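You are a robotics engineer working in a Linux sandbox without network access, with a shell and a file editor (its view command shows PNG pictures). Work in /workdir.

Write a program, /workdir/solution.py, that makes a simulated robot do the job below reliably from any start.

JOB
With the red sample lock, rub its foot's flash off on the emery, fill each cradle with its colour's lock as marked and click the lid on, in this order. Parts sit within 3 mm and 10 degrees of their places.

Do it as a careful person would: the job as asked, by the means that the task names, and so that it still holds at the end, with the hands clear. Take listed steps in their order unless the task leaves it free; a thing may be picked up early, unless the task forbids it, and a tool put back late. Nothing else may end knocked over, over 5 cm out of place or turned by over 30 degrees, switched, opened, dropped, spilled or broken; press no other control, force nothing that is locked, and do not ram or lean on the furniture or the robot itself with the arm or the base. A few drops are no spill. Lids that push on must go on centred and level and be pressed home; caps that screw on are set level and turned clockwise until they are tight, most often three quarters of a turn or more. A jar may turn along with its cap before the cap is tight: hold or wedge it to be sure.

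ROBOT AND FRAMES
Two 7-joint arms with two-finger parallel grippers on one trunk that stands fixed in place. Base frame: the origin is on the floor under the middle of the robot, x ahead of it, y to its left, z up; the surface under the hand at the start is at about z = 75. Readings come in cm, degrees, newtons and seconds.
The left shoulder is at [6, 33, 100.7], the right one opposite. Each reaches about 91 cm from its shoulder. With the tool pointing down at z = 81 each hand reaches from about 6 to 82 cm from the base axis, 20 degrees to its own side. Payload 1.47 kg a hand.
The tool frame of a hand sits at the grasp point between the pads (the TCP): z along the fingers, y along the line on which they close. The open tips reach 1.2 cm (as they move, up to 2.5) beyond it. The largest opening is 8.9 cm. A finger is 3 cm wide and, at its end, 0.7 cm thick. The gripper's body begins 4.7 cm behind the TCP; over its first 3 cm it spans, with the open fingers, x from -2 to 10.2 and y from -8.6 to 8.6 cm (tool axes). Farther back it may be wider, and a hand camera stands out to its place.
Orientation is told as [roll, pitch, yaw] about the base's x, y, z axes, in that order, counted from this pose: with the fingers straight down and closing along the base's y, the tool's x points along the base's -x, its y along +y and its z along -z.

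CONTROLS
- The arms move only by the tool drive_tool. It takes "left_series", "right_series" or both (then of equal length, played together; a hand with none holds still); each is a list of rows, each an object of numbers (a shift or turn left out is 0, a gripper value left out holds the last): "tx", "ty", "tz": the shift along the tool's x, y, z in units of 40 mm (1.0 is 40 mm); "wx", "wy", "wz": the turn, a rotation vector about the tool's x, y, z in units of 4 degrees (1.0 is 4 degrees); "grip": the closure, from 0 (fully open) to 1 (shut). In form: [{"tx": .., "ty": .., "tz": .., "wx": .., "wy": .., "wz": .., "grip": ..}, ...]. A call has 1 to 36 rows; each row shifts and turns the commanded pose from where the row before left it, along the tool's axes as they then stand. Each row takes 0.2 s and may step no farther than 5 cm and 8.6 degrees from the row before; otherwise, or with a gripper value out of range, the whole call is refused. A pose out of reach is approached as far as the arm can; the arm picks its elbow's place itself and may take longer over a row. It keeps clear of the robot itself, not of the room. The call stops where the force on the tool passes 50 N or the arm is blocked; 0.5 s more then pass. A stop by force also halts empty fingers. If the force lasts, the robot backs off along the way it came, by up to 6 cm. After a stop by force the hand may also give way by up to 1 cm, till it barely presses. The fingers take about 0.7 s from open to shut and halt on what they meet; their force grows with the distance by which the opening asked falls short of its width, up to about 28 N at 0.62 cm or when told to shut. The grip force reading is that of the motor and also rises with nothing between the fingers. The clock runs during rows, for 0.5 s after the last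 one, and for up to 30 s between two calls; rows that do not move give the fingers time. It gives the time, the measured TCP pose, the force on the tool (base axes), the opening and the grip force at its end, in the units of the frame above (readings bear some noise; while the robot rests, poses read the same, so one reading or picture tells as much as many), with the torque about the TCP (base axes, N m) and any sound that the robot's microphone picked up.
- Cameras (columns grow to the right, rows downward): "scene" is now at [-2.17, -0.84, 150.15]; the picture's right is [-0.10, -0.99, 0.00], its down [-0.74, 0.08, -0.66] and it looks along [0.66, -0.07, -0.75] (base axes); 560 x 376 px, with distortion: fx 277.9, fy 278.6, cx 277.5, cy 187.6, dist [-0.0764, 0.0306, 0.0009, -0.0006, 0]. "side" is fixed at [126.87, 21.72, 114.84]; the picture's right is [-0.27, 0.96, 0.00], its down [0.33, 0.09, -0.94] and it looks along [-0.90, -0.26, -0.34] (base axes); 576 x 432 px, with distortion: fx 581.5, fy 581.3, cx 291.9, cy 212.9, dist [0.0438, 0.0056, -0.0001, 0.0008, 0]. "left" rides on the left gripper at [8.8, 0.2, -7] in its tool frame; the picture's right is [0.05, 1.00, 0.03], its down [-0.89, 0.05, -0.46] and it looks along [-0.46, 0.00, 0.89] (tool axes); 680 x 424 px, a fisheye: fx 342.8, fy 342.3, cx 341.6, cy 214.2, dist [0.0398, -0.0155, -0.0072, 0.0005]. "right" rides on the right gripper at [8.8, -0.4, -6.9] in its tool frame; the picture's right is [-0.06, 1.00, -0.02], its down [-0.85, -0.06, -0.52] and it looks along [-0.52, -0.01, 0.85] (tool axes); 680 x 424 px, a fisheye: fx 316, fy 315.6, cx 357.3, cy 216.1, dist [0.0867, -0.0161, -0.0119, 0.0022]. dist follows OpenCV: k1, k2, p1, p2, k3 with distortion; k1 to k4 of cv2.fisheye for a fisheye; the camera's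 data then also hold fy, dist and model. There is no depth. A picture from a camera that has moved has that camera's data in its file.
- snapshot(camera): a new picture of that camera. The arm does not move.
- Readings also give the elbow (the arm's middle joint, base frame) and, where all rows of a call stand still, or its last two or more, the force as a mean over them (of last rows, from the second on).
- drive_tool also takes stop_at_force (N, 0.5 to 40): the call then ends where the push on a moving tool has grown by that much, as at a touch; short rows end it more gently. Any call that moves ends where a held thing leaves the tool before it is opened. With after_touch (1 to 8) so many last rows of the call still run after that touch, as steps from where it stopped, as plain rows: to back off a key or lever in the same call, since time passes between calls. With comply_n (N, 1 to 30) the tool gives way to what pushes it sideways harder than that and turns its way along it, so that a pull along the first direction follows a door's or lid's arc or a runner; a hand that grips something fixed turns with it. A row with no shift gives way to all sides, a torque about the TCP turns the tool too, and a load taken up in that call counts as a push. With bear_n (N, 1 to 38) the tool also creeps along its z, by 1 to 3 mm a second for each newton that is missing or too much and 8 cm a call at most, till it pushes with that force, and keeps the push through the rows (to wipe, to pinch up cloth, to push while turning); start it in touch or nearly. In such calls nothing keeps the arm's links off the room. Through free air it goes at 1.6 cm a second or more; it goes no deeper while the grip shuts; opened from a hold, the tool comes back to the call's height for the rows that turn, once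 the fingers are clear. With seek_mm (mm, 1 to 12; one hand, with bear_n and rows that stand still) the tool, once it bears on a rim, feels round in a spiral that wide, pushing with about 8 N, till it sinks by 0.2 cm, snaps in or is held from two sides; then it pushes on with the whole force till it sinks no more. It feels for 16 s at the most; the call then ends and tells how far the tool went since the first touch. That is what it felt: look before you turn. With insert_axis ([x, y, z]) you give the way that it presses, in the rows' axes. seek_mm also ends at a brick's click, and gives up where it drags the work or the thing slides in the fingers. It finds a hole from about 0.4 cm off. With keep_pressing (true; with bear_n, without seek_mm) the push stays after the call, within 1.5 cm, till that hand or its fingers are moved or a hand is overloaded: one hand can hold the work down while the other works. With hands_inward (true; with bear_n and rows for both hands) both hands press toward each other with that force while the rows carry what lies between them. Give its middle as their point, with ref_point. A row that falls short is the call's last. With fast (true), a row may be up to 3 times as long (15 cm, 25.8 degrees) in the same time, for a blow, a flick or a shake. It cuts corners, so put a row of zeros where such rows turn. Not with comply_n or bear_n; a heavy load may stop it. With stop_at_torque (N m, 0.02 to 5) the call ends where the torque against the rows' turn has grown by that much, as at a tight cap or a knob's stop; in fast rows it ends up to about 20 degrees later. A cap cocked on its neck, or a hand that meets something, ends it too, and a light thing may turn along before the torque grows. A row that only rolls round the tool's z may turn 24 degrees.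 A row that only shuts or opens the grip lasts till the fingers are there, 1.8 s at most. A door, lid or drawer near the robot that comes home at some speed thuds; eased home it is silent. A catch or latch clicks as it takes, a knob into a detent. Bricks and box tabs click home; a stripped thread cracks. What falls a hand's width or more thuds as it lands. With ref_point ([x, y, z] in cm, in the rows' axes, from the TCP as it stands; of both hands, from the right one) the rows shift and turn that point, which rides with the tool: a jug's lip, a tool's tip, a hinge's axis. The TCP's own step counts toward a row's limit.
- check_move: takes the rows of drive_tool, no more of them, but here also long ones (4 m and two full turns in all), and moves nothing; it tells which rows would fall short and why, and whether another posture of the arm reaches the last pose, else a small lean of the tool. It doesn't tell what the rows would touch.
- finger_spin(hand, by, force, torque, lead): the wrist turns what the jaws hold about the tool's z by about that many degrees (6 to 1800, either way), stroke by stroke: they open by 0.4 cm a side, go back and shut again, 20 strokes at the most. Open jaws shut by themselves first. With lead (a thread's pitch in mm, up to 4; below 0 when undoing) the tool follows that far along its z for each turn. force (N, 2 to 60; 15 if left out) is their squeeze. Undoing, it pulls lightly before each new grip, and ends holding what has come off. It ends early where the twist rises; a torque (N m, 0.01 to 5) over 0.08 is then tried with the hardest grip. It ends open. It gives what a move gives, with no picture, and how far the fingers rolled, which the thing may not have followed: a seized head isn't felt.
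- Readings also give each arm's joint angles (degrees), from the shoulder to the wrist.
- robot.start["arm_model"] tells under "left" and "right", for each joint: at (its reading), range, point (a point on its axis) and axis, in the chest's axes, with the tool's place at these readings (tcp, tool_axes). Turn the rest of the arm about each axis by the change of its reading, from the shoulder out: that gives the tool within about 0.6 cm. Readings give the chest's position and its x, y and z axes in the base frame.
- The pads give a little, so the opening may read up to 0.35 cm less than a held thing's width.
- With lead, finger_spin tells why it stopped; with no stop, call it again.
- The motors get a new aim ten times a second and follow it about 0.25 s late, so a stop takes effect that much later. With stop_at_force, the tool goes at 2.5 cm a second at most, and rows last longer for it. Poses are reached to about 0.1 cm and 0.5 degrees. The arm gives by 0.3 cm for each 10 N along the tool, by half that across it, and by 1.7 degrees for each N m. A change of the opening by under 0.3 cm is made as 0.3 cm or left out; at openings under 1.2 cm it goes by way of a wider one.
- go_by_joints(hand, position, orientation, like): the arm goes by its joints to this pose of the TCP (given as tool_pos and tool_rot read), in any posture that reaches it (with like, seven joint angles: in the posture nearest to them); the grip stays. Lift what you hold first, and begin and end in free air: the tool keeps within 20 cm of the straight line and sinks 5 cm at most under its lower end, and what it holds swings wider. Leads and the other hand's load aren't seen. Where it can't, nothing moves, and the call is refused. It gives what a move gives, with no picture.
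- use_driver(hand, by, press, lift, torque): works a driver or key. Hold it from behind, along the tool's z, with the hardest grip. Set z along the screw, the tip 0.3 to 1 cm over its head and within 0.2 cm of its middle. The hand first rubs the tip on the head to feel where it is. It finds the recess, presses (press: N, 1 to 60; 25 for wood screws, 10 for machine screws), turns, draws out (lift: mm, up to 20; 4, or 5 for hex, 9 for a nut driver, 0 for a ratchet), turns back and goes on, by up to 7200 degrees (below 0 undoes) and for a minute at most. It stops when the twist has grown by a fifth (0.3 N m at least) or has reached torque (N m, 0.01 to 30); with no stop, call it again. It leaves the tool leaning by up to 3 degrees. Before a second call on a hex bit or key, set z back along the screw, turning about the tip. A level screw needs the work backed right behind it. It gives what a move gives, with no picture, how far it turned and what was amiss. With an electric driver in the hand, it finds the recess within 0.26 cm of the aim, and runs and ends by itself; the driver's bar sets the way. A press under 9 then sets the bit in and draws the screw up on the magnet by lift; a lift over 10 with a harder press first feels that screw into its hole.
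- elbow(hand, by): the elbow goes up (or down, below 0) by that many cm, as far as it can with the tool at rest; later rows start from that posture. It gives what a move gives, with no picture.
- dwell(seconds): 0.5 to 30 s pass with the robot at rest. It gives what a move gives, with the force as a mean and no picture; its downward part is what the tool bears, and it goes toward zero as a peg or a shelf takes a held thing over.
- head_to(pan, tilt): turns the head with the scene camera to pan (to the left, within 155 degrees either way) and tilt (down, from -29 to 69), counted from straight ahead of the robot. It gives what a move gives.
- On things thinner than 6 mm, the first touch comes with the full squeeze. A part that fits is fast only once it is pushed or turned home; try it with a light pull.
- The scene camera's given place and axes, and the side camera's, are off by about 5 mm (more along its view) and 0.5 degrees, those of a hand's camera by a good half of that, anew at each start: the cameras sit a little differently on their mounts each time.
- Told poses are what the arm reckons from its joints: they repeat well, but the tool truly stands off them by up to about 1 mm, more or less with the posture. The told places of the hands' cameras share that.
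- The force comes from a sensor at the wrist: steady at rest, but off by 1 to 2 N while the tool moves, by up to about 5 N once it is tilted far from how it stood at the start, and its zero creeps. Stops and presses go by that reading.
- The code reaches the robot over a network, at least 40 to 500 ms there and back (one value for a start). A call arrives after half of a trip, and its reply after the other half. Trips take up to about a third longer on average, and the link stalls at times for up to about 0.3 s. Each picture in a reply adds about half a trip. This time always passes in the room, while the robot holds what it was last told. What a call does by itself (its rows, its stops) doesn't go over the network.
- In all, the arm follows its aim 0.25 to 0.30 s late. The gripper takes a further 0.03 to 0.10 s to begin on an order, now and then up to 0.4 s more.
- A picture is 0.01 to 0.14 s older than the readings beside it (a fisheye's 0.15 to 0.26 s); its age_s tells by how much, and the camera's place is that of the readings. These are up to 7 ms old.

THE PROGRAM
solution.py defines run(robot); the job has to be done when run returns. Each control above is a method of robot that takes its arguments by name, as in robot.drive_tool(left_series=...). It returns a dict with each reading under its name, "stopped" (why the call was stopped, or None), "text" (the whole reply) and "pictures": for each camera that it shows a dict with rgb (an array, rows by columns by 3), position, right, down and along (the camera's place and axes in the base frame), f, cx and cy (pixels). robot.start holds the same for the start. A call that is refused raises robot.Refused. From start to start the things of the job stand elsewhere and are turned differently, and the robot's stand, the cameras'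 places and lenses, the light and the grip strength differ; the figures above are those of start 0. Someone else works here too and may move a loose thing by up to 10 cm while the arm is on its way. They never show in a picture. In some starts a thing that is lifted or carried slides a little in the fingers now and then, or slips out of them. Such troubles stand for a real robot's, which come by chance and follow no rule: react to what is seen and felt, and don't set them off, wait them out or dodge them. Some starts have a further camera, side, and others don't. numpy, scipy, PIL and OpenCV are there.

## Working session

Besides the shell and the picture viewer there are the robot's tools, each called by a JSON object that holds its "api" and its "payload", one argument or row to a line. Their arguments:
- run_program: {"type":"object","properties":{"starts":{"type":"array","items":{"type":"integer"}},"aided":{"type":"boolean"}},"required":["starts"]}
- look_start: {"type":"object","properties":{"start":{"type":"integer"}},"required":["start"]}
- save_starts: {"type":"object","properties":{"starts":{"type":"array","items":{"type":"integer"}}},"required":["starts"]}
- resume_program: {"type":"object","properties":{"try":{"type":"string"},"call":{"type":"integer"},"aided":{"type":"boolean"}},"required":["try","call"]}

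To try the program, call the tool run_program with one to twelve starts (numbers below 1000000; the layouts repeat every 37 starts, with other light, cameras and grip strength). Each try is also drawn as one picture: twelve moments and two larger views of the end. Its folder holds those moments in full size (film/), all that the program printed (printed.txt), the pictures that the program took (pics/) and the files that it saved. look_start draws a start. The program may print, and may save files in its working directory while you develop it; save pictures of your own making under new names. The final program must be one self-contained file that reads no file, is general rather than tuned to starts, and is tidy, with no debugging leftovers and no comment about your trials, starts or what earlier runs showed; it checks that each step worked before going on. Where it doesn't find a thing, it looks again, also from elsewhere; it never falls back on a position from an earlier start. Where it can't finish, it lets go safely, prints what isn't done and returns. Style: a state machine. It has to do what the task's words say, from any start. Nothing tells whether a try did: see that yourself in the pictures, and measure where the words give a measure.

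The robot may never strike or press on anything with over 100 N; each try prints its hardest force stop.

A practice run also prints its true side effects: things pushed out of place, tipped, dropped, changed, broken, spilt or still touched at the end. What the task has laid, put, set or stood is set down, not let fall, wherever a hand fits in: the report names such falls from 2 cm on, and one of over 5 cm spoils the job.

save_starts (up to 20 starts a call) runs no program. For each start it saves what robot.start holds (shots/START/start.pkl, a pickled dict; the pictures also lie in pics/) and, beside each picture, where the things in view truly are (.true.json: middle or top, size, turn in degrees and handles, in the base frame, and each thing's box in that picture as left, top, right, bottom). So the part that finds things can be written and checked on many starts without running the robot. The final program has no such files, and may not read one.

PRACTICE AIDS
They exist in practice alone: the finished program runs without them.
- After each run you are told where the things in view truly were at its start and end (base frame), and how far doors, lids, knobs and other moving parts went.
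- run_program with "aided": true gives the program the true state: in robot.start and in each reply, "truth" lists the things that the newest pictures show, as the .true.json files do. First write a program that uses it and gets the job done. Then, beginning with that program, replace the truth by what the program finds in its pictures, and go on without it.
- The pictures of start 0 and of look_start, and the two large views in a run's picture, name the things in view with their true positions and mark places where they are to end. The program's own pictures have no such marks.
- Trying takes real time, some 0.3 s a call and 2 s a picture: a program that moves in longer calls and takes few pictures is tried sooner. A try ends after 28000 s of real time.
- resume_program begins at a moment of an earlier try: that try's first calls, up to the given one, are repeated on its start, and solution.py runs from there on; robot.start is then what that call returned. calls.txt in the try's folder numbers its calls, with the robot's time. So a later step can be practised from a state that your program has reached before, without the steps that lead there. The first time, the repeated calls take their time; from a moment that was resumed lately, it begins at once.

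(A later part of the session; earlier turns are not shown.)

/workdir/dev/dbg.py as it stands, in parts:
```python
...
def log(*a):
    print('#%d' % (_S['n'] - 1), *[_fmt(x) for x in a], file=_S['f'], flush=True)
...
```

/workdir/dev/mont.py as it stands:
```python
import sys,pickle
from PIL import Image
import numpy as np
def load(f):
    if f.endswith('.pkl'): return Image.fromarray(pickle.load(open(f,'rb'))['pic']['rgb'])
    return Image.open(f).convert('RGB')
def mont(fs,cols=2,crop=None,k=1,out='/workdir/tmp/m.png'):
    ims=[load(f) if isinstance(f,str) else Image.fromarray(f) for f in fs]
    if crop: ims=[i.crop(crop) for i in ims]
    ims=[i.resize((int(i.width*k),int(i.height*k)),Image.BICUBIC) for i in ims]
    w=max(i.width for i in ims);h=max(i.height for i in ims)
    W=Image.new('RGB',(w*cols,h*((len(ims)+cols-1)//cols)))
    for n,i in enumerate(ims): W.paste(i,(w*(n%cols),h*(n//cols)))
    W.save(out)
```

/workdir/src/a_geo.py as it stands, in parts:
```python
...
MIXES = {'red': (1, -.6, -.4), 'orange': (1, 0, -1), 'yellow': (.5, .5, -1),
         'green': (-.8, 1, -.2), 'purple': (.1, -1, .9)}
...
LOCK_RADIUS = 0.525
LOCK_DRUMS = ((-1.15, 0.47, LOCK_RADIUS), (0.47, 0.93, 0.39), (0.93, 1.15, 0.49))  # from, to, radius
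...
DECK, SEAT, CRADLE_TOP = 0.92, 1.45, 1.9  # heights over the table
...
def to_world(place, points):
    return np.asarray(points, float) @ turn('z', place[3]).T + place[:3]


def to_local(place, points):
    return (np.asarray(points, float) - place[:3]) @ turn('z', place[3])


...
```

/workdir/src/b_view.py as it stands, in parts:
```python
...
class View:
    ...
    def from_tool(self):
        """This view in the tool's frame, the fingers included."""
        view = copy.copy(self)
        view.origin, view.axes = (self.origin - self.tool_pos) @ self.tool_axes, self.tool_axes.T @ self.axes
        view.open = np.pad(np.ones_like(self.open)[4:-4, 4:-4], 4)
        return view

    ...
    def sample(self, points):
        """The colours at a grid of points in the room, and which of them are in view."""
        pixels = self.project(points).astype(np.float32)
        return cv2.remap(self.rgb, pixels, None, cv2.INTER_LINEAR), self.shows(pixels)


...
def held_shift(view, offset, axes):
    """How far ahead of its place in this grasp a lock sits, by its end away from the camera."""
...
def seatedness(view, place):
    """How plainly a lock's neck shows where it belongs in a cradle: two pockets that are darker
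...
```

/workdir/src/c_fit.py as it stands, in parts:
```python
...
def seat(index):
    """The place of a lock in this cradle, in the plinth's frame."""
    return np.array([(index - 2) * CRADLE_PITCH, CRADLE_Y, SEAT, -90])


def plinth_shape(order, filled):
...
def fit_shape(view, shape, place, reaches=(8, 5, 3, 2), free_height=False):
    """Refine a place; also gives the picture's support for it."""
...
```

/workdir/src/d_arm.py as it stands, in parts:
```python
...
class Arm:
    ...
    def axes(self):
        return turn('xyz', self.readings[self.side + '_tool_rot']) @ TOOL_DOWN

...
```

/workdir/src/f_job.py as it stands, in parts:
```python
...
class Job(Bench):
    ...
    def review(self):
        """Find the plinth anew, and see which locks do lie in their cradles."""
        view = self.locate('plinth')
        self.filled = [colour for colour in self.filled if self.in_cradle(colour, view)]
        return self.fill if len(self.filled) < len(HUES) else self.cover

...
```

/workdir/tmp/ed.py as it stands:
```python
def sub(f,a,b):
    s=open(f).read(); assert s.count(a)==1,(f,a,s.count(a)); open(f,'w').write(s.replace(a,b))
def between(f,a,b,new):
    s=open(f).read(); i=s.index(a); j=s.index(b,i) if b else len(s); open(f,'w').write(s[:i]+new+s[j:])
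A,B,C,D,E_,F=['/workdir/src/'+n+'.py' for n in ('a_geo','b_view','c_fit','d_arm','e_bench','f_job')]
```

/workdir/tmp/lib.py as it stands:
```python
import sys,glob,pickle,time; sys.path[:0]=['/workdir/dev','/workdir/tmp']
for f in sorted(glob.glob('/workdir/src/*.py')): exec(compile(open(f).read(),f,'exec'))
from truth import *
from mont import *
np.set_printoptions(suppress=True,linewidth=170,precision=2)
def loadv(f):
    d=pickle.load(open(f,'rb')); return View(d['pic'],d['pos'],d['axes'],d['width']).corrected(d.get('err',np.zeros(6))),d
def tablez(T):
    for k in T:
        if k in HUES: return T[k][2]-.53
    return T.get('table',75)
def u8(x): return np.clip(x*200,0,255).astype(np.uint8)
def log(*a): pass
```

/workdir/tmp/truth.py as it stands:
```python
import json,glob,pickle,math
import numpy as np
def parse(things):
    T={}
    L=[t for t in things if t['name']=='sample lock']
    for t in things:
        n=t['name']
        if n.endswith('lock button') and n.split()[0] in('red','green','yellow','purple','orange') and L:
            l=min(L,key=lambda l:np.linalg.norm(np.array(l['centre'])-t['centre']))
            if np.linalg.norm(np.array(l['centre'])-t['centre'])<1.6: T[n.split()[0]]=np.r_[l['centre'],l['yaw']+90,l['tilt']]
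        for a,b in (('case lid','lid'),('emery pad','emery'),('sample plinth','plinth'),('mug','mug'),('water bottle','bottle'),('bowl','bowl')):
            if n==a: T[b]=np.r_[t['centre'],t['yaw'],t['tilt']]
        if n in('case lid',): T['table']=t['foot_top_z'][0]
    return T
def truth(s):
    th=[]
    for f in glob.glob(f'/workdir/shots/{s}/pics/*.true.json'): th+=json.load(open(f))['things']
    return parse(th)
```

View /workdir/tmp/m.png

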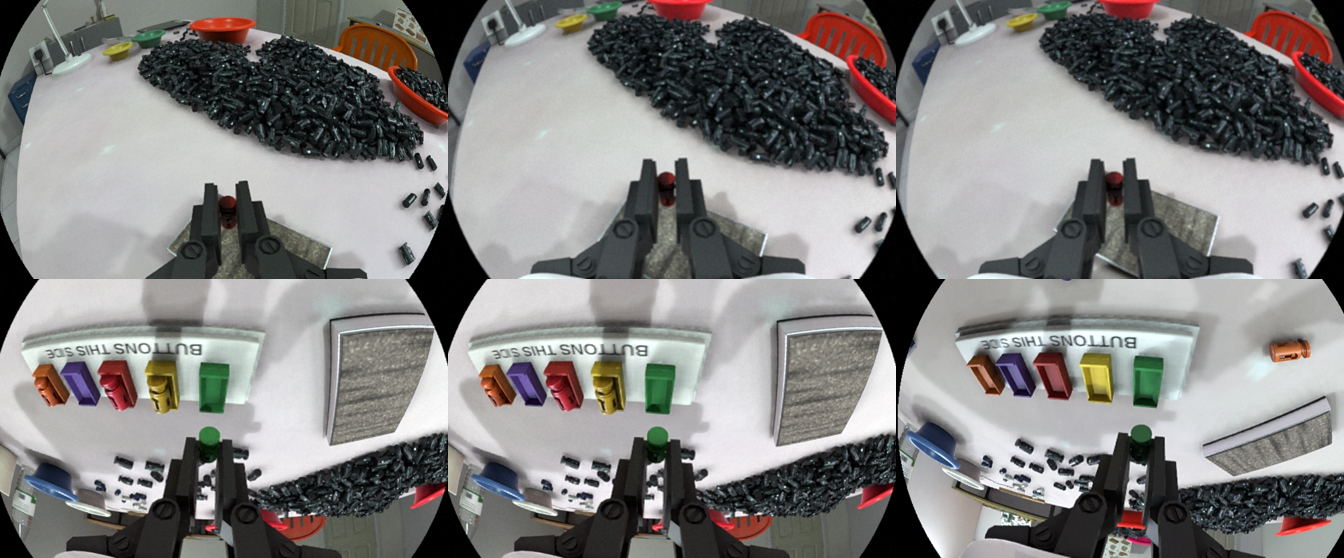

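```bash
cd /workdir && cat tmp/inhand.py; python3 tmp/inhand.py 021_start12 021_start14 021_start2 021_start4 2>&1 | tr '|' '\n' | grep -v _rub | tr '\n' '|'; echo; grep -H calib runs/021*/log.txt | cut -c9-; cat > tmp/tpl.py <<'EOF'
exec(open('tmp/lib.py').read())
O=['green','yellow','red','purple','orange']
for f in sorted(sum([glob.glob('runs/%s/*_fill-*.pkl'%a)+glob.glob('runs/%s/*_locate-review.pkl'%a) for a in sys.argv[1:]],[])):
    v,d=loadv(f); T=d['truth'].get('plinth')
    if T is None or (d['held'] and d['pos'][2]-d['table']<5): continue
    p=d['places']['plinth']
    q,s=fit_shape(v,plinth_shape(O,d['filled']),p)
    q2,s2=fit_shape(v,plinth_shape(O,d['filled']),p,free_height=True)
    print(f[9:29],d['side'][0],len(d['filled']),q[:2]-T[:2],'%.2f'%s,'free',q2[:2]-T[:2],'%.2f %.2f'%(q2[2]-p[2],s2))
EOF
python3 tmp/tpl.py 021_start14 021_start12
```

```text
exec(open('tmp/lib.py').read())
for a in sys.argv[1:]:
  for f in sorted(glob.glob('runs/%s/*.pkl'%a)):
    d=pickle.load(open(f,'rb'))
    if not d['held']: continue
    c,off,ax=d['held']; T=d['truth'].get(c); R=d['axes']@ax.T; o=d['pos']-R@off
    if T is None: continue
    e=(T[:3]-o)@R-([-.32,0,.525] if c!='lid' else [0,0,1.35])
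    print(f.split('/')[2][:7],c[:3],'%.2f %.2f %.2f t%d'%(*e,T[4]), ('s%.2f'%held_shift(loadv(f)[0],off,ax)) if c!='lid' else '',end=' | ')
  print()
 047_fil gre -0.06 -0.21 0.05 t90 s-0.53 | 052_fil gre 0.03 -0.19 0.06 t90 s-0.25 | 053_fil gre 0.32 -0.12 0.09 t90 s0.39 | 057_fil yel -0.09 -0.20 0.04 t90 s-0.39 | 058_fil yel 0.22 -0.16 -0.03 t90 s0.17 | 064_fil red -0.03 -0.22 0.01 t91 s-0.03 | 065_fil red 0.00 -0.19 0.11 t90 s-0.01 | 069_fil pur 0.04 -0.19 0.01 t90 s0.05 | 070_fil pur 0.02 -0.15 0.02 t90 s0.05 | 076_fil ora -0.04 -0.20 -0.02 t91 s-0.09 | 077_fil ora 0.04 -0.16 0.08 t91 s0.03 | 083_cov lid -0.15 0.00 -0.02 t0  | | 049_fil red 0.09 0.06 -0.08 t90 s0.23 | 050_fil red -0.20 0.08 -0.05 t90 s-0.05 | 054_fil yel -0.22 0.07 -0.13 t90 s-0.19 | 055_fil yel -0.00 0.05 -0.05 t90 s0.01 | 059_fil ora -0.00 0.10 -0.03 t90 s0.15 | 060_fil ora -0.09 0.05 -0.04 t90 s0.09 | 066_fil gre 0.16 0.08 -0.13 t90 s0.17 | 071_fil gre 0.04 0.09 0.02 t90 s-0.01 | 076_fil gre 0.10 0.05 -0.10 t90 s0.31 | 077_fil gre -0.16 0.04 -0.07 t90 s-0.01 | 081_fil pur -0.26 0.10 -0.03 t90 s-0.17 | 082_fil pur -0.06 0.12 -0.05 t90 s-0.01 | 086_cov lid -0.09 0.13 0.08 t0  | 091_cov lid 0.03 0.07 0.11 t0  | | 032_fil yel -0.02 -0.06 -0.02 t90 s-0.03 | 033_fil yel -0.01 -0.02 -0.02 t90 s0.11 | 039_fil red -0.07 -0.00 0.04 t90 s-0.05 | 040_fil red -0.08 0.03 -0.02 t90 s0.13 | 046_fil gre -0.12 -0.00 0.03 t90 s-0.07 | 047_fil gre 0.01 -0.00 -0.02 t90 s0.27 | 051_fil ora 0.15 -0.01 0.01 t90 s0.25 | 052_fil ora -0.15 0.03 -0.02 t91 s-0.11 | 058_fil pur -0.09 0.04 -0.04 t90 s-0.09 | 059_fil pur -0.09 -0.03 -0.02 t90 s-0.03 | 063_cov lid -0.06 -0.02 -0.01 t0  | | 039_fil gre -0.03 0.01 0.03 t90 s-0.01 | 040_fil gre 0.03 0.04 -0.04 t90 s0.03 | 044_fil ora 0.03 -0.02 -0.00 t90 s0.05 | 045_fil ora -0.01 -0.02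 -0.01 t90 s-0.03 | 049_fil yel -0.15 -0.00 0.04 t90 s-0.19 | 050_fil yel 0.05 -0.02 -0.03 t90 s-0.01 | 054_fil pur -0.24 -0.04 -0.03 t90 s-0.19 | 055_fil pur -0.02 0.00 -0.02 t91 s-0.01 | 059_fil red 0.00 -0.05 0.03 t90 s0.01 | 060_fil red -0.04 -0.00 -0.03 t90 s0.01 | 064_cov lid -0.01 0.01 0.00 t0  | |
_start10/log.txt:#1 calib left [-0.10 0.12 0.29 0.01 0.14 -0.14] 0.64
_start11/log.txt:#1 calib left [-0.19 0.05 -0.15 0.02 -0.08 0.06] 0.81
_start12/log.txt:#1 calib left [0.17 0.10 0.43 0.03 -0.10 0.18] 0.66
_start13/log.txt:#1 calib left [0.15 -0.08 0.20 0.08 -0.10 0.01] 0.81
_start14/log.txt:#1 calib left [-0.03 -0.09 0.01 0.01 0.09 -0.08] 0.76
_start14/log.txt:#11 calib right [0.04 -0.11 0.43 0.05 0.06 0.09] 0.80
_start2/log.txt:#1 calib left [0.09 -0.19 -0.29 0.06 0.08 0.11] 0.78
_start3/log.txt:#1 calib left [0.00 -0.10 0.03 0.08 0.01 -0.06] 0.76
_start4/log.txt:#1 calib left [0.16 -0.23 -0.21 0.05 0.07 -0.00] 0.81
_start8/log.txt:#1 calib left [-0.18 0.21 -0.11 0.05 0.12 -0.16] 0.48
_start8/log.txt:#3 calib left [-0.11 0.23 -0.09 0.03 0.03 0.07] 0.80
_start8/log.txt:#33 calib right [-0.03 0.22 -0.14 0.07 0.08 0.04] 0.77
_start9/log.txt:#1 calib left [-0.02 0.16 0.11 0.08 0.00 0.12] 0.80
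start12/044_locate-r l 0 [-0.19 -0.09] 0.86 free [-0.19 -0.09] 0.00 0.85
start12/047_fill-<mo l 0 [-0.16 -0.06] 0.65 free [-0.13 -0.1 ] -0.05 0.71
start12/049_locate-r l 0 [-0.15 -0.13] 0.66 free [-0.14 -0.12] -0.11 0.85
start12/052_fill-<mo l 0 [-0.19 -0.01] 0.57 free [-0.16 -0.08] -0.08 0.73
start12/054_locate-r l 1 [-0.15 -0.06] 0.81 free [-0.15 -0.06] -0.03 0.85
start12/057_fill-<mo l 1 [-0.12  0.01] 0.70 free [-0.12  0.01] -0.00 0.69
start12/059_locate-r l 2 [-0.19 -0.22] 0.84 free [-0.2  -0.22] 0.02 0.83
start12/064_fill-<mo l 2 [-0.14 -0.22] 0.70 free [-0.15 -0.22] -0.02 0.69
start12/066_locate-r l 3 [-0.15 -0.22] 0.75 free [-0.15 -0.22] 0.01 0.75
start12/069_fill-<mo l 3 [-0.15 -0.18] 0.73 free [-0.15 -0.17] -0.01 0.73
start12/071_locate-r l 4 [-0.15 -0.13] 0.69 free [-0.15 -0.13] 0.00 0.69
start12/076_fill-<mo l 4 [-0.14 -0.08] 0.67 free [-0.15 -0.04] -0.09 0.73
start12/078_locate-r l 5 [-0.12 -0.07] 0.78 free [-0.11 -0.07] 0.05 0.83
start14/046_locate-r r 0 [-0.06  0.07] 0.63 free [-0.05  0.06] 0.11 0.75
start14/049_fill-<mo r 0 [ 0.04 -0.03] 0.34 free [0.   0.05] 0.16 0.62
start14/051_locate-r r 1 [-0.04  0.03] 0.60 free [-0.03  0.03] 0.12 0.72
start14/054_fill-<mo r 1 [-0.04  0.13] 0.57 free [0.01 0.11] 0.11 0.67
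start14/056_locate-r r 2 [0.02 0.06] 0.56 free [0.03 0.06] 0.13 0.75
start14/059_fill-<mo r 2 [ 0.12 -0.04] 0.49 free [ 0.04 -0.02] 0.12 0.64
start14/061_locate-r r 3 [-0.04  0.05] 0.61 free [-0.03  0.04] 0.12 0.78
start14/066_fill-<mo r 3 [ 0.04 -0.17] 0.30 free [0.01 0.  ] 0.19 0.74
start14/068_locate-r r 3 [0.  0.1] 0.60 free [0.01 0.1 ] 0.10 0.74
start14/071_fill-<mo r 3 [ 0.06 -0.31] 0.23 free [ 0.04 -0.05] 0.24 0.72
start14/073_locate-r r 3 [0.05 0.11] 0.42 free [0.06 0.11] 0.21 0.71
start14/076_fill-<mo r 3 [ 0.02 -0.14] 0.35 free [-0.01  0.  ] 0.16 0.75
start14/078_locate-r r 4 [-0.05  0.23] 0.41 free [-0.03  0.21] 0.24 0.72
start14/081_fill-<mo r 4 [-0.07  0.2 ] 0.60 free [-0.06  0.16] 0.11 0.75
start14/083_locate-r r 5 [-0.07  0.13] 0.68 free [-0.06  0.13] 0.05 0.72
start14/088_locate-r r 5 [0.04 0.18] 0.59 free [0.05 0.19] 0.11 0.71
```

```bash
cd /workdir && cat > tmp/tshift.py <<'EOF'
exec(open('tmp/lib.py').read())
import os
if not os.path.exists('tmp/held.pkl'):
    D=[]
    for f in sorted(glob.glob('runs/018*/*.pkl')+glob.glob('runs/02*/*.pkl')):
        if 'fill' not in f: continue
        d=pickle.load(open(f,'rb'))
        if not d['held']: continue
        c,off,ax=d['held']; T=d['truth'].get(c); R=d['axes']@ax.T; o=d['pos']-R@off
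        if T is None or c=='lid' or o[2]-d['table']<3: continue
        e=(T[:3]-o)@R-[-.32,0,.525]
        D.append((f,e))
    pickle.dump(D,open('tmp/held.pkl','wb'))
D=pickle.load(open('tmp/held.pkl','rb'))
def shift2(view,colour,offset,axes):
    view = view.from_tool()
    shifts=np.arange(-1,1.01,0.02)
    eye=axes@view.origin+offset
    total=[]
    for end,radius in ((LOCK_DRUMS[0][0],LOCK_DRUMS[0][2]),LOCK_DRUMS[2][1:]):
        xs,ys=np.meshgrid(end+shifts,(-0.2,0,0.2))
        facing=(eye[0]-xs)*end>0
        zs=LOCK_RADIUS+np.where(facing,-1,1)*(radius-0.03-ys**2)
        rgb,_=view.sample((np.dstack([xs,ys,zs])-offset)@axes)
        rgb=rgb.mean(0)
        tint=np.clip((rgb@MIXES[colour])/(rgb.max(1)+0.08),0,0.45)
        total.append(-np.sign(end)*ndimage.gaussian_filter1d(tint,6,order=1,mode='nearest').clip(*((None,0) if end>0 else (0,None))))
    return shifts[np.sum(total,0).argmax()],shifts[total[0].argmax()],shifts[total[1].argmax()],total[0].max()*30,total[1].max()*30
E=[]
for f,e in D:
    v,d=loadv(f); c,off,ax=d['held']
    a=held_shift(v,off,ax); b=shift2(v,c,off,ax)
    E.append((a-e[0],*(np.array(b[:3])-e[0])))
    if max(abs(a-e[0]),abs(b[0]-e[0]))>.15: print(f[5:30],c,'%.2f'%ax[0,0],'tilt %.2f'%ax[2,0],e,'old %.2f'%a,np.array(b))
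E=np.array(E); print(len(E),E.mean(0),E.std(0),np.abs(E).max(0))
EOF
python3 tmp/tshift.py; grep -H seated runs/021*/log.txt | awk '$4<0.14'
```

```text
020_start0/055_second_loo orange -0.93 tilt 0.37 [ 0.06  0.05 -0.09] old -0.11 [-0.14 -1.   -0.14  0.    0.71]
020_start0/060_take-fill. red -1.00 tilt 0.00 [ 0.01  0.04 -0.1 ] old -0.19 [-0.1  -0.02 -0.18  0.65  0.69]
020_start0/064_second_loo red -0.93 tilt 0.37 [ 0.12 -0.01 -0.11] old -0.05 [-0.06 -1.   -0.06  0.    0.82]
020_start0/069_take-fill. yellow -1.00 tilt 0.00 [ 0.01 -0.01 -0.03] old -0.21 [-0.08 -0.08 -0.1   0.77  0.55]
020_start0/082_second_loo purple -0.93 tilt 0.37 [ 0.07  0.04 -0.05] old -0.07 [-0.14  0.36 -0.14  0.02  0.51]
020_start1/037_take-fill. yellow -1.00 tilt 0.00 [ 0.04 -0.05  0.04] old -0.13 [0.08 0.08 0.1  0.83 0.51]
020_start1/055_take-fill. purple -1.00 tilt 0.00 [0.01 0.03 0.01] old -0.23 [ 0.02  0.04 -0.82  0.68  0.44]
020_start5/044_take-fill. purple -1.00 tilt 0.00 [ 0.06 -0.01 -0.03] old -0.21 [ 0.02  0.04 -0.82  0.61  0.3 ]
020_start6/023_second_loo red 0.98 tilt -0.21 [ 0.07 -0.02 -0.01] old 0.23 [0.22 0.3  0.18 0.34 0.83]
021_start10/062_fill-<mod green 1.00 tilt 0.00 [-0.04  0.01 -0.04] old 0.11 [0.12 0.26 0.08 0.38 0.73]
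021_start12/047_fill-<mod green 0.93 tilt -0.37 [-0.06 -0.21  0.05] old -0.53 [0.04 0.7  0.04 0.22 0.64]
021_start12/052_fill-<mod green 0.93 tilt -0.37 [ 0.03 -0.19  0.06] old -0.25 [0.14 0.14 0.16 0.3  0.64]
021_start12/057_fill-<mod yellow -0.98 tilt 0.21 [-0.09 -0.2   0.04] old -0.39 [-0.14 -1.   -0.14  0.    0.78]
021_start14/059_fill-<mod orange 1.00 tilt 0.00 [-0.    0.1  -0.03] old 0.15 [0.12 0.14 0.1  0.6  0.68]
021_start14/066_fill-<mod green 0.93 tilt -0.37 [ 0.16  0.08 -0.13] old 0.17 [0.32 0.38 0.28 0.52 0.8 ]
021_start14/076_fill-<mod green 0.93 tilt -0.37 [ 0.1   0.05 -0.1 ] old 0.31 [0.34 0.46 0.3  0.42 0.79]
021_start2/051_fill-<modu orange 0.98 tilt -0.21 [ 0.15 -0.01  0.01] old 0.25 [0.32 0.32 0.32 0.36 0.81]
113 [-0.04  0.   -0.08 -0.03] [0.1  0.08 0.55 0.17] [0.47 0.24 1.24 1.  ]
runs/021_start10/log.txt:#59 seated orange 0.11
runs/021_start10/log.txt:#71 seated orange 0.10
runs/021_start10/log.txt:#72 seated orange 0.13
runs/021_start12/log.txt:#54 seated green 0.12
runs/021_start12/log.txt:#59 seated green 0.11
runs/021_start12/log.txt:#60 seated green -0.01
runs/021_start12/log.txt:#66 seated green 0.13
runs/021_start12/log.txt:#71 seated green 0.11
runs/021_start12/log.txt:#78 seated green 0.09
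runs/021_start12/log.txt:#79 seated green -0.00
```

```bash
cd /workdir && cat > tmp/seat2.py <<'EOF'
exec(open('tmp/lib.py').read())
O=['green','yellow','red','purple','orange']
ims=[]
for a in sys.argv[1:]:
    v,d=loadv(glob.glob('runs/'+a+'*.pkl')[0])
    p,s=fit_shape(v,plinth_shape(O,d['filled']),d['places']['plinth'],free_height=True)
    xs,ys=np.meshgrid(np.arange(-7.5,7.5,.025),np.arange(2.8,-1.6,-.025))
    rgb,_=v.sample(to_world(p,np.dstack([xs,ys,np.full_like(xs,SEAT+LOCK_RADIUS)])))
    ims.append(u8(rgb))
    print(a,d['filled'],'%.2f'%s,p-d['places']['plinth'],np.array([seatedness(v,np.r_[to_world(p,seat(i)[:3]),p[3]-90]) for i in range(5)]),to_local(p,v.origin))
mont(ims,cols=2,k=1)
EOF
python3 tmp/seat2.py 021_start12/{054,059,060,061,078,079} 021_start10/{059,071}
```

```text
021_start12/054 ['green'] 0.85 [ 0.04 -0.05 -0.03  0.04] [ 0.1  -0.05 -0.02 -0.02  0.03] [ 0.84  0.73 15.7 ]
021_start12/059 ['green', 'yellow'] 0.83 [-0.08 -0.13  0.02 -0.1 ] [ 0.11  0.63 -0.03 -0.01  0.01] [ 0.6   0.69 15.66]
021_start12/060 ['green', 'yellow'] 0.64 [ 0.    0.07 -0.02  0.32] [-0.01  0.   -0.   -0.   -0.  ] [-5.9   1.81 15.7 ]
021_start12/061 ['green', 'yellow'] 0.71 [ 0.02 -0.08 -0.05 -0.26] [ 0.16  0.71 -0.02 -0.   -0.  ] [-4.63 -0.24 15.68]
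021_start12/078 ['green', 'yellow', 'red', 'purple', 'orange'] 0.83 [ 0.02  0.01  0.05 -0.  ] [0.12 0.56 0.55 0.6  0.41] [ 0.73  0.83 15.72]
021_start12/079 ['green', 'yellow', 'red', 'purple', 'orange'] 0.63 [-0.07  0.   -0.09  0.47] [-0.02  0.   -0.    0.    0.  ] [-5.85  1.86 15.79]
021_start10/059 ['yellow', 'orange', 'red'] 0.80 [ 0.04  0.06  0.08 -0.01] [0.   0.61 0.49 0.   0.12] [ 0.36 -0.94 15.68]
021_start10/071 ['yellow', 'orange', 'red', 'green', 'purple'] 0.74 [ 0.07  0.13  0.01 -0.16] [0.47 0.57 0.52 0.58 0.1 ] [ 0.29 -1.03 15.69]
```

View /workdir/tmp/m.png

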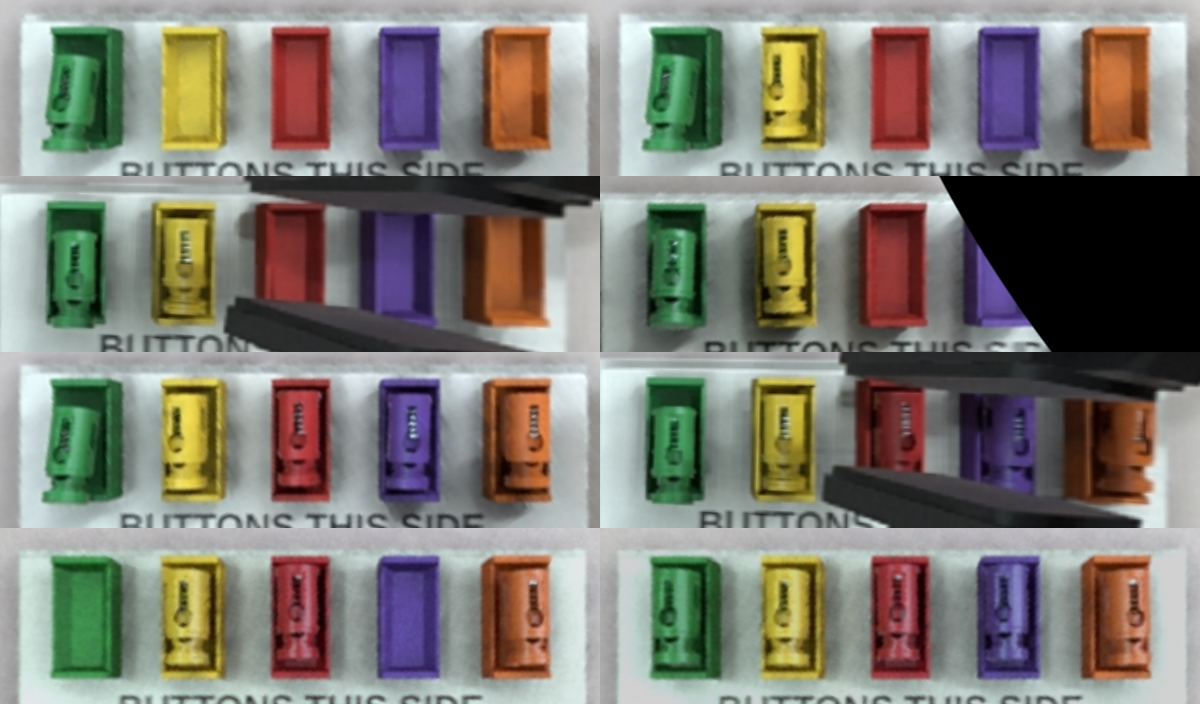

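```bash
cd /workdir && cat > tmp/treg.py <<'EOF'
exec(open('tmp/tshift.py').read().split('E=[]')[0])
import re
R=[]
for r in sorted(glob.glob('runs/02*')):
    L=[l.split() for l in open(r+'/log.txt')]; g=None
    for w in L:
        if w[1]=='ground': g=float(w[2])
        if w[1]=='shift1': sh=float(w[2]); n=int(w[0][1:])
        if w[1]=='placed':
            v,d=loadv(glob.glob(r+'/%03d_*'%n)[0]); v2,d2=loadv(glob.glob(r+'/%03d_*'%(n+1))[0])
            c,off,ax=d['held']; T=d2['truth']
            if c not in T or 'plinth' not in T: continue
            err=-(to_local(T['plinth'][:4],T[c][:3])[1]-.92)
            O=['green','yellow','red','purple','orange']
            p=d2['places']['plinth']
            q,_=fit_shape(v,plinth_shape(O,d['filled']),p,free_height=True)
            dy=to_local(p,q[:3])[1]
            need=err+sh-dy
            b=shift2(v,c,off,ax); s=np.sign(ax[0,0])
            R.append((need*s,sh*s,b[0]*s,g,-ax[2,0],err,float(w[3]),T[c][2]-T['plinth'][2]))
            print(r[5:],c[:3],np.array(R[-1])) if abs(err)>.15 or abs(need-b[0])>.15 else 0
R=np.array(R); pickle.dump(R,open('tmp/reg.pkl','wb'))
print(len(R),'need',R[:,0].mean(),R[:,0].std(),'err',R[:,5].std(),'new',(R[:,0]-R[:,2]).mean(),(R[:,0]-R[:,2]).std())
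for cols in ([2],[2,3],[2,3,4]):
    X=np.c_[R[:,cols],np.ones(len(R))]; k=np.linalg.lstsq(X,R[:,0],rcond=None)[0]; res=X@k-R[:,0]; print(cols,k,res.std(),np.abs(res).max())
print(np.sort(R[:,3]))
EOF
python3 tmp/treg.py; cat tmp/calls.py; python3 tmp/calls.py 021_start12 052 053 | cut -c1-260
```

```text
020_start0 red [-0.14  0.05  0.06  0.02 -0.37  0.2   0.31  1.3 ]
020_start0 pur [-0.03  0.07  0.14  0.02 -0.37  0.11  0.32  1.3 ]
020_start6 red [-0.01  0.23  0.22  0.04  0.21 -0.22  0.3   1.4 ]
020_start6 pur [-0.06  0.11  0.06  0.01  0.21 -0.17  0.29  1.3 ]
020_start6 yel [-0.26 -0.03 -0.08  0.02 -0.    0.24  0.43  1.5 ]
020_start6 gre [-0.06  0.09 -0.    0.05 -0.    0.17  0.45  1.5 ]
020_start6 ora [-0.24  0.01 -0.06  0.03 -0.    0.22  0.46  1.5 ]
021_start10 ora [-0.19 -0.07 -0.04  0.04 -0.37  0.12  0.28  1.3 ]
021_start10 red [ 0.06 -0.03 -0.1   0.03 -0.21 -0.08  0.29  1.3 ]
021_start12 gre [ 0.19 -0.25  0.14  0.03  0.37  0.51  0.37  1.5 ]
021_start12 yel [ 0.23  0.39  0.14  0.   -0.21  0.15  0.29  1.3 ]
021_start14 red [ 0.07  0.23  0.18  0.19 -0.   -0.24  0.64  1.5 ]
021_start14 ora [ 0.06  0.15  0.12  0.19 -0.   -0.16  0.63  1.5 ]
021_start14 gre [ 0.2   0.31  0.34  0.19  0.37 -0.25  0.46  1.3 ]
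021_start2 ora [ 0.12  0.25  0.32  0.01  0.21 -0.07  0.27  1.3 ]
021_start4 ora [-0.07  0.05  0.1   0.04 -0.   -0.13  0.44  1.4 ]
021_start9 yel [-0.04  0.11 -0.    0.03 -0.    0.17  0.47  1.5 ]
65 need 0.02186586426749033 0.09971240007886129 err 0.12458404050460854 new -0.026441828040201714 0.09304164597665861
[2] [ 0.57 -0.01] 0.08423270666308787 0.20830214206064318
[2, 3] [ 0.57  0.02 -0.01] 0.08422913308896557 0.20846695978477217
[2, 3, 4] [ 0.57  0.01  0.01 -0.01] 0.08420964175336967 0.20916582041495935
[-0.01 -0.01  0.    0.    0.    0.    0.    0.    0.01  0.01  0.01  0.01  0.01  0.01  0.01  0.01  0.01  0.01  0.01  0.01  0.01  0.02  0.02  0.02  0.02  0.02  0.02  0.02
  0.02  0.02  0.02  0.02  0.02  0.02  0.02  0.02  0.03  0.03  0.03  0.03  0.03  0.03  0.03  0.03  0.04  0.04  0.04  0.04  0.04  0.04  0.04  0.05  0.05  0.05  0.05  0.06
  0.06  0.06  0.07  0.08  0.19  0.19  0.19  0.2   0.2 ]
import sys
r,a,b=sys.argv[1],int(sys.argv[2]),int(sys.argv[3]); n=-1; t0=0
for l in open(f'/workdir/runs/{r}/calls.txt'):
    w=l.split()
    if len(w)<4 or not w[0].isdigit(): continue
    n+=w[3]=='snapshot'
    if a<=n<b or (n==b and w[3]=='snapshot'): print(w[0],w[3][:5]+('#%d'%n if w[3]=='snapshot' else ''),'%.1f'%(float(w[1])-t0),end=' | ')
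    t0=float(w[1])
print()
313 snaps#52 0.1 | 314 drive 1.0 | 315 drive 0.9 | 316 drive 1.4 | 317 drive 0.8 | 318 drive 0.8 | 319 drive 4.0 | 320 snaps#53 0.1 | 
```

```bash
cd /workdir && cat > tmp/e22.py <<'EOF'
exec(open('/workdir/tmp/ed.py').read())
between(B,"def held_shift(view","def flash_left",'''def held_shift(view, colour, offset, axes):
    """How far ahead of its place in this grasp a lock sits, by where its colour ends."""
    view, shifts, edges = view.from_tool(), np.arange(-1, 1.01, 0.02), 0
    eye = axes @ view.origin + offset
    for end, radius in (LOCK_DRUMS[0][::2], LOCK_DRUMS[2][1:]):
        xs, ys = np.meshgrid(end + shifts, (-0.2, 0, 0.2))
        zs = LOCK_RADIUS - np.sign((eye[0] - xs) * end) * (radius - 0.03 - ys ** 2)
        rgb = view.sample((np.dstack([xs, ys, zs]) - offset) @ axes)[0].mean(0)
        tint = np.clip(rgb @ MIXES[colour] / (rgb.max(1) + 0.08), 0, 0.45)
        edges += np.maximum(-np.sign(end) * ndimage.gaussian_filter1d(tint, 6, order=1, mode='nearest'), 0)
    shift = shifts[edges.argmax()]
    return shift - np.clip(0.4 * shift, -0.1, 0.1)  # a small reading is partly noise


def find_neck(view, place):
    """How plainly a lock's neck shows near this place in a cradle, and how far ahead of it the lock
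    lies. The pockets beside the neck are darker than the barrel, the button's head and the neck."""
    xs, ys = np.meshgrid(np.arange(-0.6, 1.85, 0.03), np.arange(-0.69, 0.7, 0.03))
    rgb, seen = view.sample(to_world(place, np.dstack([xs, ys, np.full_like(xs, LOCK_RADIUS)])))
    shade = np.log(rgb.max(2) + 0.1) * seen.all()
    finds = []
    for ahead, aside in itertools.product(np.linspace(-0.7, 0.7, 29), (-0.12, -0.06, 0, 0.06, 0.12)):
        x, y = xs - ahead, ys - aside
        barrel, neck, head = (np.abs(x - middle) < half for middle, half in ((0.3, 0.12), (0.69, 0.16), (1.04, 0.07)))
        sides = [np.abs(y - side) < 0.08 for side in (-0.44, 0.44)]
        depths = [min(shade[zone].mean() for zone in (barrel & side, head & side, neck & (np.abs(y) < 0.2)))
                  - shade[neck & side].mean() for side in sides]
        finds.append((np.mean(depths), ahead))
    return max(finds)


''')
EOF
python3 tmp/e22.py; cat > tmp/seat3.py <<'EOF'
exec(open('tmp/lib.py').read())
from multiprocessing import Pool
O=['green','yellow','red','purple','orange']
def one(f):
    v,d=loadv(f); T=d['truth']
    p,s=fit_shape(v,plinth_shape(O,d['filled']),d['places']['plinth'],free_height=True); out=[]
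    for i,c in enumerate(O):
        pl=np.r_[to_world(p,seat(i)[:3]),p[3]-90]
        de,ah=find_neck(v,pl)
        tr=-(to_local(T['plinth'][:4],T[c][:3])[1]-.92) if c in T and 'plinth' in T and c in d['filled'] else np.nan
        if de!=0: out.append((f[5:28],c,c in d['filled'],de,ah,tr,*to_local(pl,v.origin)[:2]))
    return out
fs=sorted(sum([glob.glob('runs/%s*/*_locate-review.pkl'%a)+glob.glob('runs/%s*/*_in_cradle*.pkl'%a) for a in sys.argv[1:]],[]))
R=sum(Pool().map(one,fs),[])
F_=np.array([r[3:] for r in R if r[2]]); E=np.array([r[3:] for r in R if not r[2]])
print('empty',np.sort(E[:,0])[-10:]); print('full',np.sort(F_[:,0])[:20]); print('ahead err',np.nanmean(F_[:,1]-F_[:,2]),np.nanstd(F_[:,1]-F_[:,2]))
for r in R:
    if r[2] and (abs(r[4])>.22 or r[3]<.16) or not r[2] and r[3]>.1: print(*r[:3],np.array(r[3:]))
EOF
python3 tmp/seat3.py 020 021
```

```text
empty [0.12 0.12 0.13 0.13 0.14 0.15 0.15 0.15 0.15 0.18]
full [0.11 0.13 0.13 0.14 0.15 0.15 0.16 0.16 0.18 0.2  0.2  0.21 0.22 0.22 0.22 0.23 0.23 0.24 0.24 0.25]
ahead err 0.019709737003635878 0.06044062403332819
020_start0/057_locate-r green False [ 0.11  0.45   nan -0.84  5.45]
020_start1/034_locate-r red False [ 0.15  0.35   nan -0.07  0.09]
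020_start5/023_locate-r purple False [ 0.12  0.45   nan  0.65 -3.19]
020_start5/029_locate-r red False [ 0.15  0.4    nan  0.72 -0.31]
020_start5/029_locate-r purple False [ 0.1   0.4    nan  0.72 -3.11]
020_start5/029_locate-r orange False [ 0.1   0.45   nan  0.72 -5.91]
020_start5/041_locate-r purple False [ 0.14  0.45   nan  0.67 -3.17]
020_start7/031_locate-r purple False [ 0.15  0.45   nan  0.69 -2.46]
020_start7/049_locate-r orange True [ 0.15 -0.1  -0.11  0.69 -5.88]
021_start10/054_locate- orange True [ 0.14  0.1   0.02  1.49 -5.24]
021_start10/059_locate- orange True [ 0.13  0.1   0.02  1.54 -5.24]
021_start10/064_locate- orange True [ 0.16  0.1   0.02  1.52 -5.3 ]
021_start10/071_locate- orange True [ 0.11  0.1   0.02  1.63 -5.31]
021_start10/072_in_crad orange True [ 0.16 -0.25  0.02  4.37 -5.29]
021_start12/054_locate- green True [ 0.24  0.4   0.43 -0.13  6.44]
021_start12/059_locate- green True [ 0.23  0.4   0.45 -0.09  6.2 ]
021_start12/060_in_crad green True [ 0.68  0.45  0.45 -1.21 -0.3 ]
021_start12/061_in_crad green True [0.66 0.4  0.45 0.84 0.97]
021_start12/066_locate- green True [0.2  0.4  0.45 0.59 6.89]
021_start12/071_locate- green True [0.13 0.2  0.51 0.57 6.79]
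021_start12/078_locate- green True [ 0.22  0.4   0.51 -0.23  6.33]
021_start12/079_in_crad green True [ 0.55  0.5   0.51 -1.26 -0.25]
021_start12/080_in_crad green True [0.66 0.4  0.51 0.89 0.69]
021_start14/046_locate- green False [ 0.18  0.35   nan -1.32  6.75]
021_start14/046_locate- yellow False [ 0.11  0.3    nan -1.32  3.95]
021_start14/046_locate- orange False [ 0.1   0.3    nan -1.32 -4.45]
021_start14/051_locate- purple False [ 0.15  0.35   nan -1.18 -1.93]
021_start14/061_locate- purple False [ 0.13  0.4    nan -1.29 -1.88]
021_start14/068_locate- green False [0.11 0.45  nan 0.11 4.86]
021_start14/073_locate- green False [0.11 0.45  nan 0.02 4.86]
021_start3/043_locate-r red False [ 0.12  0.45   nan  0.28 -0.89]
021_start3/043_locate-r purple False [ 0.13  0.4    nan  0.28 -3.69]
021_start3/058_locate-r red False [ 0.11  0.45   nan  0.74 -0.83]
021_start4/036_locate-r green False [0.11 0.45  nan 0.38 6.29]
021_start4/051_locate-r orange True [ 0.15  0.   -0.05  0.42 -6.23]
```

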